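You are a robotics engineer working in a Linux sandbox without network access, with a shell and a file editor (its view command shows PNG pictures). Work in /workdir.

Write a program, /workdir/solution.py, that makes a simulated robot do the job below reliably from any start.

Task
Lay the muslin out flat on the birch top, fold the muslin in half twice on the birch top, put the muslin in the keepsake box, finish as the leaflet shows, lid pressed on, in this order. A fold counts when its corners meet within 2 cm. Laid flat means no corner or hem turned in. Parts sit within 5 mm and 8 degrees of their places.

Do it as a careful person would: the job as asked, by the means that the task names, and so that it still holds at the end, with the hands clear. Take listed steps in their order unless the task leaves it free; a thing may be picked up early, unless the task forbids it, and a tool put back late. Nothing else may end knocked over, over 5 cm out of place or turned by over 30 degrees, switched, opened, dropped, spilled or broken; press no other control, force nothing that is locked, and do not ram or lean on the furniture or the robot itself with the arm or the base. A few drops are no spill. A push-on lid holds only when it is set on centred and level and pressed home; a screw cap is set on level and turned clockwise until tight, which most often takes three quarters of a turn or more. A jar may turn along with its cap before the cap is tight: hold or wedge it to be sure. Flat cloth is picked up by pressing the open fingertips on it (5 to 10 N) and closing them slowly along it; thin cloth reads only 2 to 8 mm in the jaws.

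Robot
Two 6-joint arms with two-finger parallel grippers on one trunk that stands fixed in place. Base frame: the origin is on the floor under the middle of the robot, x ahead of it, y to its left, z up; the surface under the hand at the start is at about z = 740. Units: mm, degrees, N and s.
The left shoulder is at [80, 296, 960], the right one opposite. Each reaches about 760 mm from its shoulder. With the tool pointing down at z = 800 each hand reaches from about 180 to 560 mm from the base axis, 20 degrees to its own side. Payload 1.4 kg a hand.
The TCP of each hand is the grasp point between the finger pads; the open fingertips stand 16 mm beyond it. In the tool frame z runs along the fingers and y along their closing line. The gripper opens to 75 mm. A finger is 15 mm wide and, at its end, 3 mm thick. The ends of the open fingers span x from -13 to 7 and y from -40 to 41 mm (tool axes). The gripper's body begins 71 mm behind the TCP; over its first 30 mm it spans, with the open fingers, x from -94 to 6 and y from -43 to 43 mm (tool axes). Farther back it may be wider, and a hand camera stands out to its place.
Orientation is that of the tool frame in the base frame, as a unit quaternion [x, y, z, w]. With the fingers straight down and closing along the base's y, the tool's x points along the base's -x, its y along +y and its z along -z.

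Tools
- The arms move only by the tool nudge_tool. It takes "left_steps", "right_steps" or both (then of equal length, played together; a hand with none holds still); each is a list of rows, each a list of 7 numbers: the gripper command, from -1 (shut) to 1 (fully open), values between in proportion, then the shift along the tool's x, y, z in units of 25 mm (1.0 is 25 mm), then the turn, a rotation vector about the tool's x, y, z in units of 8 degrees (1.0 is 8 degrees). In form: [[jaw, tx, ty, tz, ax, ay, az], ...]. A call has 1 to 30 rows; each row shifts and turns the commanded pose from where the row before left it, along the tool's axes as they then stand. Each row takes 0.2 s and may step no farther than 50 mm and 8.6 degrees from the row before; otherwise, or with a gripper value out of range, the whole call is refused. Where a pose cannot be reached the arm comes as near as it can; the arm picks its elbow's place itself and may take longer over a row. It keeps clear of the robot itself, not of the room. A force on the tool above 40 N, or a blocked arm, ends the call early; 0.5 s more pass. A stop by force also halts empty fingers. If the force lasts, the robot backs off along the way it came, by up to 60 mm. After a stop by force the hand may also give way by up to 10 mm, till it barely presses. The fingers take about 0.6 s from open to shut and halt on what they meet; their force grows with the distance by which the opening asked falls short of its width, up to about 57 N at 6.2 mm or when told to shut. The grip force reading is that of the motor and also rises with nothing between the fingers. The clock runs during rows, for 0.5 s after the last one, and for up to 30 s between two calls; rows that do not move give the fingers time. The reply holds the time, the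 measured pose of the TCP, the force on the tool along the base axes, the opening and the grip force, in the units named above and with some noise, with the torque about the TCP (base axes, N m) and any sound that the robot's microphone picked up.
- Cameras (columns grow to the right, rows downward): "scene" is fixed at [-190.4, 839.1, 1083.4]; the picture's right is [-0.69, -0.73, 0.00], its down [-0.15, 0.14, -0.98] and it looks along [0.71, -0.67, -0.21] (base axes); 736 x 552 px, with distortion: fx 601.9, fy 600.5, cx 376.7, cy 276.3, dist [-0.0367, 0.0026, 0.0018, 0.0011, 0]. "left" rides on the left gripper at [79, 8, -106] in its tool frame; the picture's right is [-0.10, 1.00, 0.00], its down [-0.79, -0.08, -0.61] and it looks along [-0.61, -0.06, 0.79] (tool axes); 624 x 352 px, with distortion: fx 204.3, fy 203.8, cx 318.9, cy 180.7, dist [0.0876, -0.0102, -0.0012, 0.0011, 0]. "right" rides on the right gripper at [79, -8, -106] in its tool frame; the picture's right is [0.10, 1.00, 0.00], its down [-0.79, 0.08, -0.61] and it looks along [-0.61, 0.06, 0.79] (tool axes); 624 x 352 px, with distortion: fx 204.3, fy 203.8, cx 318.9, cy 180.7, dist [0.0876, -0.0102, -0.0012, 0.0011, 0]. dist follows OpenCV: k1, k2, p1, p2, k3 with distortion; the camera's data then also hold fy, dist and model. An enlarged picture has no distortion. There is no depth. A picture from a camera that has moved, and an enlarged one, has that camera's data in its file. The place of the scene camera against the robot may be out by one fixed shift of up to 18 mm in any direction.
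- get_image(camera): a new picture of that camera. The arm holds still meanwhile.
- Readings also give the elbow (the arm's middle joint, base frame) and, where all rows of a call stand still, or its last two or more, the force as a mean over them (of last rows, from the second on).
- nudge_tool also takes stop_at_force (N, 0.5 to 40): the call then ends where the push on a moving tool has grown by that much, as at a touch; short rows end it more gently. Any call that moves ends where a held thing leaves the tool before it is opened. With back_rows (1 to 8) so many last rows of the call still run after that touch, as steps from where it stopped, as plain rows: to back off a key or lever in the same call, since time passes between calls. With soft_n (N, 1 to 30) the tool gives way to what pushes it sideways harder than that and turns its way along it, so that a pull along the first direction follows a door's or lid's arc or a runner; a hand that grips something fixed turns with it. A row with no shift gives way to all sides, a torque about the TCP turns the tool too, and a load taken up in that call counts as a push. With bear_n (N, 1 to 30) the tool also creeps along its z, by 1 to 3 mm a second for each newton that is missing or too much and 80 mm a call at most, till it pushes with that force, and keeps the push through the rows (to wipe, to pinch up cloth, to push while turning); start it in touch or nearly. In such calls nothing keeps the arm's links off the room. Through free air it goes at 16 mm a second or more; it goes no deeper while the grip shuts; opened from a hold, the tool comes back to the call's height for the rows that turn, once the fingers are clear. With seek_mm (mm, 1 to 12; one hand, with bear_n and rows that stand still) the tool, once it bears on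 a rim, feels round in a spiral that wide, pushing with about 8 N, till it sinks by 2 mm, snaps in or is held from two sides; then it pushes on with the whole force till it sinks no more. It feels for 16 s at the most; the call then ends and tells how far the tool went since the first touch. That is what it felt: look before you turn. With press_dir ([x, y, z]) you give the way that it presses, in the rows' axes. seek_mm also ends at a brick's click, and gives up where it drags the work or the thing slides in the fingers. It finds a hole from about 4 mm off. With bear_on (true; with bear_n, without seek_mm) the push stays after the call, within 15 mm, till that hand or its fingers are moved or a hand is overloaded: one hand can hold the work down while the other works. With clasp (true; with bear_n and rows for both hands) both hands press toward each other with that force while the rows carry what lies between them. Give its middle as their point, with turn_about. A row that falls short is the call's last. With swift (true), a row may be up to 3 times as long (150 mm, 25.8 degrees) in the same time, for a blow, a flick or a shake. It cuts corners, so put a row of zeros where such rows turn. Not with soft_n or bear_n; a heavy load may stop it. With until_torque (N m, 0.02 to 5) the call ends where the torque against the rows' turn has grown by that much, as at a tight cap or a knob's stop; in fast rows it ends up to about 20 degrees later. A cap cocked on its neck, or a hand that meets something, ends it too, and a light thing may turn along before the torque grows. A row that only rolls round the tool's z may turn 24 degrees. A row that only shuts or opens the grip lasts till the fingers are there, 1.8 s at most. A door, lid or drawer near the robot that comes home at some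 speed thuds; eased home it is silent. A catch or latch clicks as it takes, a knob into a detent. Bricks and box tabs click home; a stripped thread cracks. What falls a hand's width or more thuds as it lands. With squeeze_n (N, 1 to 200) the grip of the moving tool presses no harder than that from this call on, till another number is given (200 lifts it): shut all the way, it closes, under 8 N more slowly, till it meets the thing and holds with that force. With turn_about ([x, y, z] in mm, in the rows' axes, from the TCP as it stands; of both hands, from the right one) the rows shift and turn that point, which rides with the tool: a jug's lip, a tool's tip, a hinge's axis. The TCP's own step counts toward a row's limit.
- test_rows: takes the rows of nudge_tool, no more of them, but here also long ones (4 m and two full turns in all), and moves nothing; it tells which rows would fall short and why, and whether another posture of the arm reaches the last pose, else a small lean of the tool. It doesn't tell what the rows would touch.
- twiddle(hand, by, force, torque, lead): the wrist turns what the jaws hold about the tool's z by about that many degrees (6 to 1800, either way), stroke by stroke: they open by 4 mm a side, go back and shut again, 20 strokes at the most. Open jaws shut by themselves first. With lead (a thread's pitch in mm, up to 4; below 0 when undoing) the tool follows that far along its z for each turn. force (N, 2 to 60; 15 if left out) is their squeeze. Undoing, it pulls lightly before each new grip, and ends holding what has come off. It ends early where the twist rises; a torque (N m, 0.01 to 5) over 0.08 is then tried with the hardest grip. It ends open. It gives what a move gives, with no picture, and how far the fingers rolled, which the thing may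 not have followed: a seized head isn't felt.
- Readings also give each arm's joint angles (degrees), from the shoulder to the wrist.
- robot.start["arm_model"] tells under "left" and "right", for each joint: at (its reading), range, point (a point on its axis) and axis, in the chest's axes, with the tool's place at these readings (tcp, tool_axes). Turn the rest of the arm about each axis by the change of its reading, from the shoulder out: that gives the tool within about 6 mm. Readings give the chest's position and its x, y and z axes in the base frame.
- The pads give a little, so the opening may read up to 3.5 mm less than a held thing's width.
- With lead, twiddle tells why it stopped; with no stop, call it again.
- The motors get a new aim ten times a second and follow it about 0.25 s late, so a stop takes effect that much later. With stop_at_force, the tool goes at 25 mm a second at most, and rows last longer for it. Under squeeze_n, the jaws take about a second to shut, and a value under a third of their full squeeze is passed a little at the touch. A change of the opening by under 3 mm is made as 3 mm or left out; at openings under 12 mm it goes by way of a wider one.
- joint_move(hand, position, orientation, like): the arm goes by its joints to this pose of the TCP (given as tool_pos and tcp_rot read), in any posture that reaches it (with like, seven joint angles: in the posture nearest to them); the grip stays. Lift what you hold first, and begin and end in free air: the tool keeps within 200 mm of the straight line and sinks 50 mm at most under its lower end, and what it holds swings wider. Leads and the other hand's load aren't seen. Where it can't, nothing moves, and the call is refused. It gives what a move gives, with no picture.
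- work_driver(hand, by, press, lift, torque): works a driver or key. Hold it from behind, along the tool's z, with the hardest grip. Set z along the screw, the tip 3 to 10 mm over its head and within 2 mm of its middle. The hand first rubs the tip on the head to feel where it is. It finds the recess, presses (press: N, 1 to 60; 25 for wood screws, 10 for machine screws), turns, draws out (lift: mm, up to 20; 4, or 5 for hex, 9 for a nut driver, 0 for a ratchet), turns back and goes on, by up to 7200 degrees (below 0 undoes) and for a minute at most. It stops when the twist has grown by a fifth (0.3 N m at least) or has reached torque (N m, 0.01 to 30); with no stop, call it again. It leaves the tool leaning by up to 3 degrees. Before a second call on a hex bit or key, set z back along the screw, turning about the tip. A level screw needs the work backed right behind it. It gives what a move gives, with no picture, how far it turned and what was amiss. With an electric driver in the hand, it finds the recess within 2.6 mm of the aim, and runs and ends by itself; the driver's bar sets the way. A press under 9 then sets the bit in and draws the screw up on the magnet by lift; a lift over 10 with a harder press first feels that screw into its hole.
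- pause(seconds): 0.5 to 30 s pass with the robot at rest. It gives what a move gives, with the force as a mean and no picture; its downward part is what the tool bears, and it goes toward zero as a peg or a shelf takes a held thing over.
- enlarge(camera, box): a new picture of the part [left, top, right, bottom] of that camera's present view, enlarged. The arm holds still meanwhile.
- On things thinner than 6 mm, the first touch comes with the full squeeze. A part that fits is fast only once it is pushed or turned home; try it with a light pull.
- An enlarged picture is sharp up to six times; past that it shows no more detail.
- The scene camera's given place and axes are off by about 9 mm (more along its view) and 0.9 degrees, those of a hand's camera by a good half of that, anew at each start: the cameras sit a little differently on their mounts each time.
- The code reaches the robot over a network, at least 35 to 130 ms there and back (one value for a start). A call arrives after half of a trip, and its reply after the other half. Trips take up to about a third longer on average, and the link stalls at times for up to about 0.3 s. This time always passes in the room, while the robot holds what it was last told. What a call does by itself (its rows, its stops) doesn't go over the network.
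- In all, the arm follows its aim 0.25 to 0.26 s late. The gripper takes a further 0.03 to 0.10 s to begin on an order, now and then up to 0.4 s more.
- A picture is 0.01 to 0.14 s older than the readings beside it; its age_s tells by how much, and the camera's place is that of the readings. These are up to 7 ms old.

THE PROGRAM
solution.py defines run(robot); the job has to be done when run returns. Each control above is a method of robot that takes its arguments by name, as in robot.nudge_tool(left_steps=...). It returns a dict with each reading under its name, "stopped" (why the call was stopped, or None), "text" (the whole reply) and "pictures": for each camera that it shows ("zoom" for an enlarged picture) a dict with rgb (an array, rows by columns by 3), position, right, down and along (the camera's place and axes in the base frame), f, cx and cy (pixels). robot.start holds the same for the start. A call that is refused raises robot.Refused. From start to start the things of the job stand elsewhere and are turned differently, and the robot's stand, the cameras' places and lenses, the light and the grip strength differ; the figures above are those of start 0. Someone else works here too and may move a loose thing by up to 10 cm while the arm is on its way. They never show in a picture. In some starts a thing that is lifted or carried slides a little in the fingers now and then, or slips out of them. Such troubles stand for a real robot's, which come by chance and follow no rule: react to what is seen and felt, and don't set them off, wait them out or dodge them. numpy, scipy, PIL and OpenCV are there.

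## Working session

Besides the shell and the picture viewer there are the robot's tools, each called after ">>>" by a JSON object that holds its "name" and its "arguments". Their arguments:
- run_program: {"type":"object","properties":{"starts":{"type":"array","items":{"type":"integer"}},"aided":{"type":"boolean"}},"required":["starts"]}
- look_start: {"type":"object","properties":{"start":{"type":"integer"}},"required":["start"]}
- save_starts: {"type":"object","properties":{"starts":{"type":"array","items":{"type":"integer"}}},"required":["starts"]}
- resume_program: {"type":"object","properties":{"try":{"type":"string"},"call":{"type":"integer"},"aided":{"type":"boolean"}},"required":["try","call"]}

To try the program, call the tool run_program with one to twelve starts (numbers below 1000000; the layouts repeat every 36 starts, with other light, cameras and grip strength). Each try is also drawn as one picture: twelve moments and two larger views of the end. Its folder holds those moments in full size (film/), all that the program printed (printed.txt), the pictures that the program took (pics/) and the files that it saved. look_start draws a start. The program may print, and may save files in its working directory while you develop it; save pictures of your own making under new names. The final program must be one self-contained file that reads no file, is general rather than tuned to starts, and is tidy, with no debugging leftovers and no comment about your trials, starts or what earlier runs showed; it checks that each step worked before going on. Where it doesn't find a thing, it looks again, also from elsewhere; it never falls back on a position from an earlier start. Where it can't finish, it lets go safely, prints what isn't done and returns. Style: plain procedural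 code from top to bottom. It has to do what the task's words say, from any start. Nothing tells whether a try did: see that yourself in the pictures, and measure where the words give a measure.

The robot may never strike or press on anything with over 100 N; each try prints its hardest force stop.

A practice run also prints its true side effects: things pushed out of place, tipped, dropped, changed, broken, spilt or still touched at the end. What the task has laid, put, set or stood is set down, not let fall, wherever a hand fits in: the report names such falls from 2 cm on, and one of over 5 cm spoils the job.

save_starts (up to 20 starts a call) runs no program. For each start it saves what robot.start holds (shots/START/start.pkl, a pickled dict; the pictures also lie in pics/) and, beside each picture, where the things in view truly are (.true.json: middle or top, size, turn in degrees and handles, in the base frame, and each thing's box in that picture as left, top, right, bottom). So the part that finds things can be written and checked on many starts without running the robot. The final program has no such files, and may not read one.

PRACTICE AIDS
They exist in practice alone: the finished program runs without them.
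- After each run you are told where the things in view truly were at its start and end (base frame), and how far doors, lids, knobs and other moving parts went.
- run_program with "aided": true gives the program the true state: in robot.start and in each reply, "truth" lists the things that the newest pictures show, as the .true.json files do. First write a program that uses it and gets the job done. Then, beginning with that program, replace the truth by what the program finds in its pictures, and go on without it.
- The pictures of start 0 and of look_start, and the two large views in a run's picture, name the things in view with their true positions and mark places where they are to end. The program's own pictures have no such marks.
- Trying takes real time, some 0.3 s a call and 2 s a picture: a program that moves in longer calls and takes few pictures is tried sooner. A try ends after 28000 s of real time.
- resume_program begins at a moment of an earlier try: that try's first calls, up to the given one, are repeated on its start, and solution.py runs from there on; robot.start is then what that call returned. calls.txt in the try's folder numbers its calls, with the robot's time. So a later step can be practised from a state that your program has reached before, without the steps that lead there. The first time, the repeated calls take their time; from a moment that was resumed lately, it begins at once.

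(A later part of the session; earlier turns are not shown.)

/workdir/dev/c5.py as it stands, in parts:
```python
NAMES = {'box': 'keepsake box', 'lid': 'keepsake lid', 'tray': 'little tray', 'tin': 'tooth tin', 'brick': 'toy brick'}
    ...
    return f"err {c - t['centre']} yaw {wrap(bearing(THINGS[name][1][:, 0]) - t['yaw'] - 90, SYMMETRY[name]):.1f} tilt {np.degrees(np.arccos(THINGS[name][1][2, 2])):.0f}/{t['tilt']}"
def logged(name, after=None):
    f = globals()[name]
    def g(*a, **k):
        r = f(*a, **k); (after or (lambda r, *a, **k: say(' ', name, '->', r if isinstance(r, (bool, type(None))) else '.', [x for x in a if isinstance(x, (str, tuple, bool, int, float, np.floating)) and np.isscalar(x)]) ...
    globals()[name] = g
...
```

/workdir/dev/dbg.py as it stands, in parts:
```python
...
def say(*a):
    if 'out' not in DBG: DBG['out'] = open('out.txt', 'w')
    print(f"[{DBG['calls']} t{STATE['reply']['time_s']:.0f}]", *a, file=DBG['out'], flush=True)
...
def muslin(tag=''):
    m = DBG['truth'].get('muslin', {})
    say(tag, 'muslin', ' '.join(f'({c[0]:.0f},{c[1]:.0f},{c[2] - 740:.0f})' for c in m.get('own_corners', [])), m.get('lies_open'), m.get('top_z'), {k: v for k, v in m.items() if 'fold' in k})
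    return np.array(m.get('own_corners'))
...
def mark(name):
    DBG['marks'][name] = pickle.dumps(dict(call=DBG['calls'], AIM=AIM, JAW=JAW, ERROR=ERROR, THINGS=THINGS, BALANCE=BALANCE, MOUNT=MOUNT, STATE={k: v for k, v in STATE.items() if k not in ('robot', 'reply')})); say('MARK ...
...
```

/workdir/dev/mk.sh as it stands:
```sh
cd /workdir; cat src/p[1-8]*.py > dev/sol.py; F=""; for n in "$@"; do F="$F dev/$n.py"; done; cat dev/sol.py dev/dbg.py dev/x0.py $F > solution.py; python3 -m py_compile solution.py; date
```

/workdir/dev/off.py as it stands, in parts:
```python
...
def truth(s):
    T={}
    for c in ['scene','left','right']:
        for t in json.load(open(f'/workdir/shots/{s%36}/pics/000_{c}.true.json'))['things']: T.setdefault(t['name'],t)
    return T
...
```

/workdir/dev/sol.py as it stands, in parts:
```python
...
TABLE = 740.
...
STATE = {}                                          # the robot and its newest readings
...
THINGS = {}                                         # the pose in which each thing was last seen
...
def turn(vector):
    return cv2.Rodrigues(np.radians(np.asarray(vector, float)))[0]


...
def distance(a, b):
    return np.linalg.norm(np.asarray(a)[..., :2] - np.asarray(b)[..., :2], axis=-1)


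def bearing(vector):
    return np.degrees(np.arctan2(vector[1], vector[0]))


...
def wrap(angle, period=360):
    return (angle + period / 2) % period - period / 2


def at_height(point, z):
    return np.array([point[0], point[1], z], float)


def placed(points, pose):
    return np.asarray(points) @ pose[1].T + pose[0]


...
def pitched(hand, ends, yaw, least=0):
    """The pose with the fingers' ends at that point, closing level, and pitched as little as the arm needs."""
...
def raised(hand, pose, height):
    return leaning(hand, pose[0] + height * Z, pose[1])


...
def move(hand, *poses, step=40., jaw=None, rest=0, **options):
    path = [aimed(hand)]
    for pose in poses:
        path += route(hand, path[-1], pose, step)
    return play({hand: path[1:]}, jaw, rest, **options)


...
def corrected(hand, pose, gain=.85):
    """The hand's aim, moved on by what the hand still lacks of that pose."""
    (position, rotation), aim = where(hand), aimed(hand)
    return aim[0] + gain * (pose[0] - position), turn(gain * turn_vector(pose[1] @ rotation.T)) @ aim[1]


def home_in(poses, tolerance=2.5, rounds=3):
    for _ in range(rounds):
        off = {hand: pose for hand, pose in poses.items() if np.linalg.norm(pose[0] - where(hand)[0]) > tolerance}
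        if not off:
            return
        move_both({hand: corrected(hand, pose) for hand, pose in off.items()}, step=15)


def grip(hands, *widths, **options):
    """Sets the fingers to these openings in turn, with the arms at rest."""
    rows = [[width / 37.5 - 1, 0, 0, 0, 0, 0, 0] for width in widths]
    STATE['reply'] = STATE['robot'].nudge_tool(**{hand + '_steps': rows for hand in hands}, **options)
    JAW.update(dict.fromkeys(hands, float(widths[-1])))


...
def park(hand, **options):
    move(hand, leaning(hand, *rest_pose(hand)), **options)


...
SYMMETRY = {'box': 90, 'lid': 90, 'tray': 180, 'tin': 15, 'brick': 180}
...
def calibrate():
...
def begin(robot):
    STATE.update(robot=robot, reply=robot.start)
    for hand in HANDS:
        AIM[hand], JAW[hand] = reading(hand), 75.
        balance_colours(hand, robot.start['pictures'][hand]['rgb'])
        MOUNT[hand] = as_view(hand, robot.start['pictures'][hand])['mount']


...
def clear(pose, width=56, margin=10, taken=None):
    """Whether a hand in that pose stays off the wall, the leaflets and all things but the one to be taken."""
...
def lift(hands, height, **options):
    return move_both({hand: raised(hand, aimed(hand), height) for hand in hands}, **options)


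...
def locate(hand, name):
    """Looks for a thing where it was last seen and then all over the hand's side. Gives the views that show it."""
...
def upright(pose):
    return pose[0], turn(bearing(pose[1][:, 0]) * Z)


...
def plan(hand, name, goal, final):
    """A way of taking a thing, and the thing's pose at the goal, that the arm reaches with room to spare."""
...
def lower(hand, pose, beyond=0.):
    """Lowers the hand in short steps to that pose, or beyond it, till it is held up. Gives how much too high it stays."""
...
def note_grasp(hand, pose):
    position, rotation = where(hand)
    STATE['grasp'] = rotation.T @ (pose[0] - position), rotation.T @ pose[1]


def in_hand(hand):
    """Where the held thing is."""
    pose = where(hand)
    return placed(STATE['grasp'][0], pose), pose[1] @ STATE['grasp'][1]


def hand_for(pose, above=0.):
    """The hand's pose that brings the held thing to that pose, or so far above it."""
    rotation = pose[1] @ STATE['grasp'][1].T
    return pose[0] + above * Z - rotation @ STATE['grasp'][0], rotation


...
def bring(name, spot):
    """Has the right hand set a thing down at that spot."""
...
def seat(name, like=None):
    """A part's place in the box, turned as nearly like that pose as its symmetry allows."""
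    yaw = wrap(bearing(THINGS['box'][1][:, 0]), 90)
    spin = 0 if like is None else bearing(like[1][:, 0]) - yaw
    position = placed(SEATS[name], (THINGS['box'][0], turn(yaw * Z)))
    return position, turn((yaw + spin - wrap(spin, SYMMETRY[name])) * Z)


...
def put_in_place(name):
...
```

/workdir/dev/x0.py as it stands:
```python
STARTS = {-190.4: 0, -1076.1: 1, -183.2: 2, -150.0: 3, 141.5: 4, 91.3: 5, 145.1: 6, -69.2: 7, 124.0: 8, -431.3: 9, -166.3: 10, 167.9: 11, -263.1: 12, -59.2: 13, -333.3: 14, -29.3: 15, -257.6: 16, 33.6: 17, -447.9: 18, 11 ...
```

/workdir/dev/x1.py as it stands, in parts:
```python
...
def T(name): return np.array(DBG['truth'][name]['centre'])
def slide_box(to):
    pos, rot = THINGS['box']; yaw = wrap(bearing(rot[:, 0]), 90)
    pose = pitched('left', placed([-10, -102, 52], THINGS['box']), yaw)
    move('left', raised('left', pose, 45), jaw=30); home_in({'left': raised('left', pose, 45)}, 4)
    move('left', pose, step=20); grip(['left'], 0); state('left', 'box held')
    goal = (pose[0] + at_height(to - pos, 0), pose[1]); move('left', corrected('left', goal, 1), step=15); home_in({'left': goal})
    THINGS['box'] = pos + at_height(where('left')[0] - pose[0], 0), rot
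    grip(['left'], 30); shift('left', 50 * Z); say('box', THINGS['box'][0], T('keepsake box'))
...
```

View /workdir/dev/a.png

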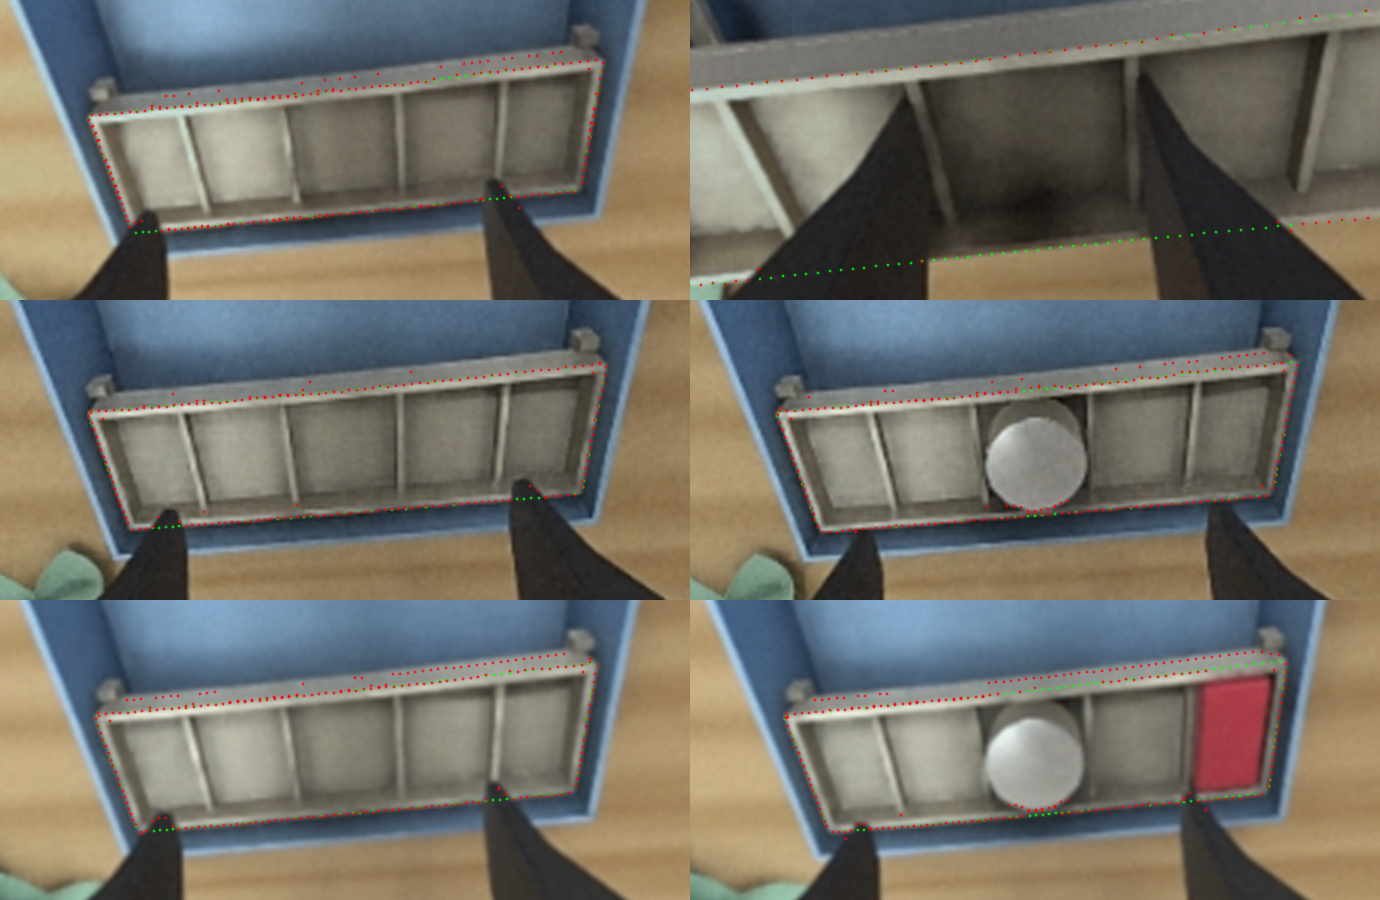

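```bash
cd /workdir; cat > src/p5_job.py <<'E'


# ---------------------------------------------------------------- the job

def slide_box(spot):
    """Draws the box along the table to that spot by its right wall."""
    for attempt in range(4):
        if not locate('left', 'box'):
            break
        position, rotation = THINGS['box'] = THINGS['box'][0], seat('lid')[1]
        if distance(position, spot) < 12 and abs(bearing(rotation[:, 0])) < 4:
            park('left')
            return
        grasp = pitched('left', placed([-10, -102, 52], THINGS['box']), bearing(rotation[:, 0]))
        move('left', raised('left', grasp, 100), raised('left', grasp, 40), jaw=30)
        if lower('left', grasp) < 8:
            grip(['left'], 0)
            note_grasp('left', THINGS['box'])
            goal = hand_for((spot, np.eye(3)))
            move('left', corrected('left', goal, 1), step=15)
            home_in({'left': goal}, 3, 2)
            THINGS['box'] = upright((at_height(in_hand('left')[0], TABLE), in_hand('left')[1]))
            grip(['left'], 30)
        lift(['left'], 60)
    raise RuntimeError('the box could not be moved')


def clear_lane():
    """Moves the lid to the right and the box to the left, which leaves room for the muslin between them."""
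    home = STATE['home'][0]
    for name in ('tray', 'tin', 'brick'):
        if not locate('right', name):
            raise RuntimeError(f'the {name} was not found')
    x = max(home[0] - 65, 265)
    y = max([home[1] - 560] + [THINGS[name][0][1] + 148 for name in ('tin', 'brick') if THINGS[name][0][0] < x + 146])
    bring('lid', np.array([x, y, TABLE + 5]))
    tray_end = placed([[x, y, 0] for x in (-28, 28) for y in (-100, 100)], THINGS['tray'])[:, 1].max()
    STATE['lane'] = np.array([max(home[0] - 105, 255), max(home[1] - 225, tray_end + 170), TABLE])
    STATE['middle'] = np.array([max(home[0] - 25, 320), max(home[1] - 315, -20), TABLE])
    slide_box(home + 110 * Y)
E
cat > dev/e40.py <<'E'
def main(robot):
    begin(robot); calibrate(); STATE['home'] = THINGS['box']; b = THINGS['box'][0]; STATE['shirt'] = np.zeros((0, 3))
    m = at_height(T('muslin'), TABLE)
    pose = pitched('left', m + 6 * Z, -40); move('left', raised('left', pose, 100), jaw=75); move('left', pose, step=15); grip(['left'], 0)
    pose = pitched('left', b + [205, -215, 30], -20); lift(['left'], 60); move('left', pose); grip(['left'], 75); lift(['left'], 100); park('left'); muslin()
    clear_lane(); slide_box(b); mark('ready')
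    for name in ('tray', 'tin', 'brick', 'lid'):
        put_in_place(name); mark(name); say('DONE', name)
E
bash dev/mk.sh x1 c5 e40; python3 - <<'E'
p=open('/workdir/dev/x1.py').read()
open('/workdir/dev/x1old.py','w').write(p)
open('/workdir/dev/x1.py','w').write(p[:p.index('def slide_box')])
E
bash dev/mk.sh x1 c5 e40; cd dev; cat > t49.py <<'E'
from off import *
import time
exec(open('c5.py').read().split('def logged')[0])
def slant(R):
    yaw = bearing(R[:, 1]) - 90; z = turn(-yaw * Z) @ R[:, 2]; return np.round([yaw, np.degrees(np.arcsin(z[0])), np.degrees(np.arcsin(z[1]))]).astype(int).tolist()
for s in range(36):
    T=truth(s); THINGS.clear(); t0=time.time()
    for n,f in NAMES.items():
        t=T[f]; THINGS[n]=at_height(t['centre'],740 if n=='box' else 745),turn((wrap(t['yaw']+90,SYMMETRY[n]))*Z)
    STATE['home']=THINGS['box']; home=THINGS['box'][0]; x = max(home[0] - 65, 265)
    y = max([home[1] - 560] + [THINGS[name][0][1] + 148 for name in ('tin', 'brick') if THINGS[name][0][0] < x + 146]); mid=np.array([max(home[0] - 25, 320), max(home[1] - 315, -20), TABLE]); o=[]
    for n,spot in (('lid',np.array([x,y,745])),('tray',mid),('tin',mid),('brick',mid),('lid',mid)):
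        try:
            g,w,j,goal=plan('right',n,(spot,np.eye(3)),False); THINGS[n]=goal; o.append(f'{n[:2]}{slant(g[1])}{"*" if w==45 else ""}{"!" if j-w<20 else ""}'.replace(' ',''))
            if spot is mid:
                g,w,j,goal=plan('left',n,seat(n),True); THINGS[n]=goal; sl=slant(goal[1]@upright((0,turn(0*Z)))[1].T@g[1]); o[-1]+=f'>{slant(g[1])[1:]}'.replace(' ','').replace('>[0,0]','')
        except RuntimeError as e: o.append(str(e).upper())
    print(s,round(y),*o,round(time.time()-t0,1))
E
python3 t49.py
```

```text
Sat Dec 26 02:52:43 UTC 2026
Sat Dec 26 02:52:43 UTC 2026
0 -245 li[33,0,0] tr[-8,10,0] ti[-14,15,0] br[-1,0,0] li[15,0,0] 0.3
1 -233 li[8,0,0] tr[-20,10,0] ti[-14,15,0] br[14,0,0] li[15,0,0] 0.3
2 -245 li[20,0,0] tr[-24,10,0] ti[4,10,-8] br[0,0,0] li[15,0,0] 0.3
3 -245 li[16,0,0] tr[2,10,0] ti[-4,5,0] br[90,0,-8] li[15,0,0] 0.3
4 -222 li[16,0,0] tr[-6,15,0] ti[7,5,0] br[-8,0,0] li[15,0,0] 0.3
5 -345 li[-1,0,0] tr[-2,10,0] ti[-26,10,0] br[-12,25,0]* li[-15,0,0] 0.3
6 -245 li[6,0,0] tr[6,10,0] ti[-9,15,0] br[-5,0,0] li[15,0,0] 0.3
7 -345 li[11,0,0] tr[-3,10,0] ti[-18,20,0] br[-131,15,0] li[-15,0,0] 0.3
8 -245 li[15,0,0] tr[-2,15,0] ti[-14,10,0] br[-27,20,0] li[15,0,0] 0.3
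9 -237 li[23,0,0] tr[-2,10,0] ti[-17,10,0] br[-79,10,0] li[15,0,0] 0.3
10 -245 li[4,0,0] tr[4,15,0] ti[-4,15,0] br[-31,10,0]* li[15,0,0] 0.3
11 -245 li[15,0,0] tr[0,10,0] ti[-9,20,0] br[-7,0,0] li[15,0,0] 0.3
12 -245 li[18,0,0] tr[-1,10,0] ti[-16,15,0] br[-1,0,0] li[15,0,0] 0.3
13 -238 li[13,0,0] tr[-2,15,0] ti[14,10,0] br[24,0,0] li[15,0,0] 0.3
14 -245 li[8,0,0] tr[15,15,0] ti[-2,20,0] br[-92,10,0] li[15,0,0] 0.3
15 -245 li[33,0,0] tr[-4,0,0] ti[2,0,0] br[14,0,0] li[30,0,0] 0.3
16 -245 li[27,0,0] tr[-2,10,0] ti[8,5,0] br[-93,15,0] li[15,0,0] 0.3
17 -233 li[36,0,0] tr[2,0,0] ti[-12,5,0] br[2,0,0] li[30,0,0] 0.3
18 -227 li[27,0,0] tr[0,10,0] ti[-18,20,0] br[-33,0,0] li[15,0,0] 0.3
19 -245 li[16,0,0] tr[10,15,0] ti[8,-5,0] br[6,0,0] li[15,0,0] 0.3
20 -245 li[13,0,0] tr[-2,10,0] ti[-13,15,0] br[-13,0,0] li[15,0,0] 0.4
21 -245 li[18,0,0] tr[5,15,0] ti[-17,0,0] br[-1,5,0] li[15,0,0] 0.3
22 -225 li[25,0,0] tr[1,10,0] ti[-2,5,-8] br[-76,5,0] li[15,0,0] 0.3
23 -245 li[8,0,0] tr[-2,10,0] ti[-7,10,0] br[-57,41,-9]! li[15,0,0] 0.4
24 -345 li[-8,0,0] tr[-8,10,0] ti[-27,20,0] br[-21,15,0]* li[-15,0,0] 0.3
25 -245 li[6,0,0] tr[6,15,0] ti[-7,10,0] br[-64,10,0] li[15,0,0] 0.3
26 -245 li[21,0,0] tr[-3,15,0] ti[-1,20,0] br[-105,10,0] li[15,0,0] 0.3
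27 -240 li[15,0,0] tr[-3,10,0] ti[-15,20,0] br[-7,0,0] li[15,0,0] 0.3
28 -245 li[16,0,0] tr[1,10,0] ti[-14,10,0] br[3,0,-8] li[15,0,0] 0.3
29 -245 li[24,0,0] tr[1,20,0] ti[-13,10,0] br[-17,0,-8] li[15,0,0] 0.3
30 -245 li[19,0,0] tr[2,0,0] ti[-13,10,0] br[-40,0,0] li[30,0,0] 0.3
31 -245 li[8,0,0] tr[8,10,0] ti[-14,15,0] br[7,0,0] li[15,0,0] 0.3
32 -245 li[11,0,0] tr[-13,10,0] ti[-18,0,0] br[-4,0,-8] li[15,0,0] 0.3
33 -245 li[37,0,0] tr[-1,0,0] ti[-3,0,0] br[-21,15,0] li[30,0,0] 0.3
34 -245 li[24,0,0] tr[-1,5,0] ti[0,5,-8] br[5,-5,-8]* li[30,0,0] 0.3
35 -245 li[16,0,0] tr[1,10,0] ti[-15,15,0] br[-95,25,0] li[15,0,0] 0.3
```

```bash
cd /workdir && wc -l src/*.py solution.py && cat dev/e40.py dev/mk.sh
```

```text
   287 src/p1_arm.py
   284 src/p2_see.py
   483 src/p3_cloth.py
   355 src/p4_parts.py
    40 src/p5_job.py
  1529 solution.py
  2978 total
def main(robot):
    begin(robot); calibrate(); STATE['home'] = THINGS['box']; b = THINGS['box'][0]; STATE['shirt'] = np.zeros((0, 3))
    m = at_height(T('muslin'), TABLE)
    pose = pitched('left', m + 6 * Z, -40); move('left', raised('left', pose, 100), jaw=75); move('left', pose, step=15); grip(['left'], 0)
    pose = pitched('left', b + [205, -215, 30], -20); lift(['left'], 60); move('left', pose); grip(['left'], 75); lift(['left'], 100); park('left'); muslin()
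    clear_lane(); slide_box(b); mark('ready')
    for name in ('tray', 'tin', 'brick', 'lid'):
        put_in_place(name); mark(name); say('DONE', name)
cd /workdir; cat src/p[1-8]*.py > dev/sol.py; F=""; for n in "$@"; do F="$F dev/$n.py"; done; cat dev/sol.py dev/dbg.py dev/x0.py $F > solution.py; python3 -m py_compile solution.py; date
```

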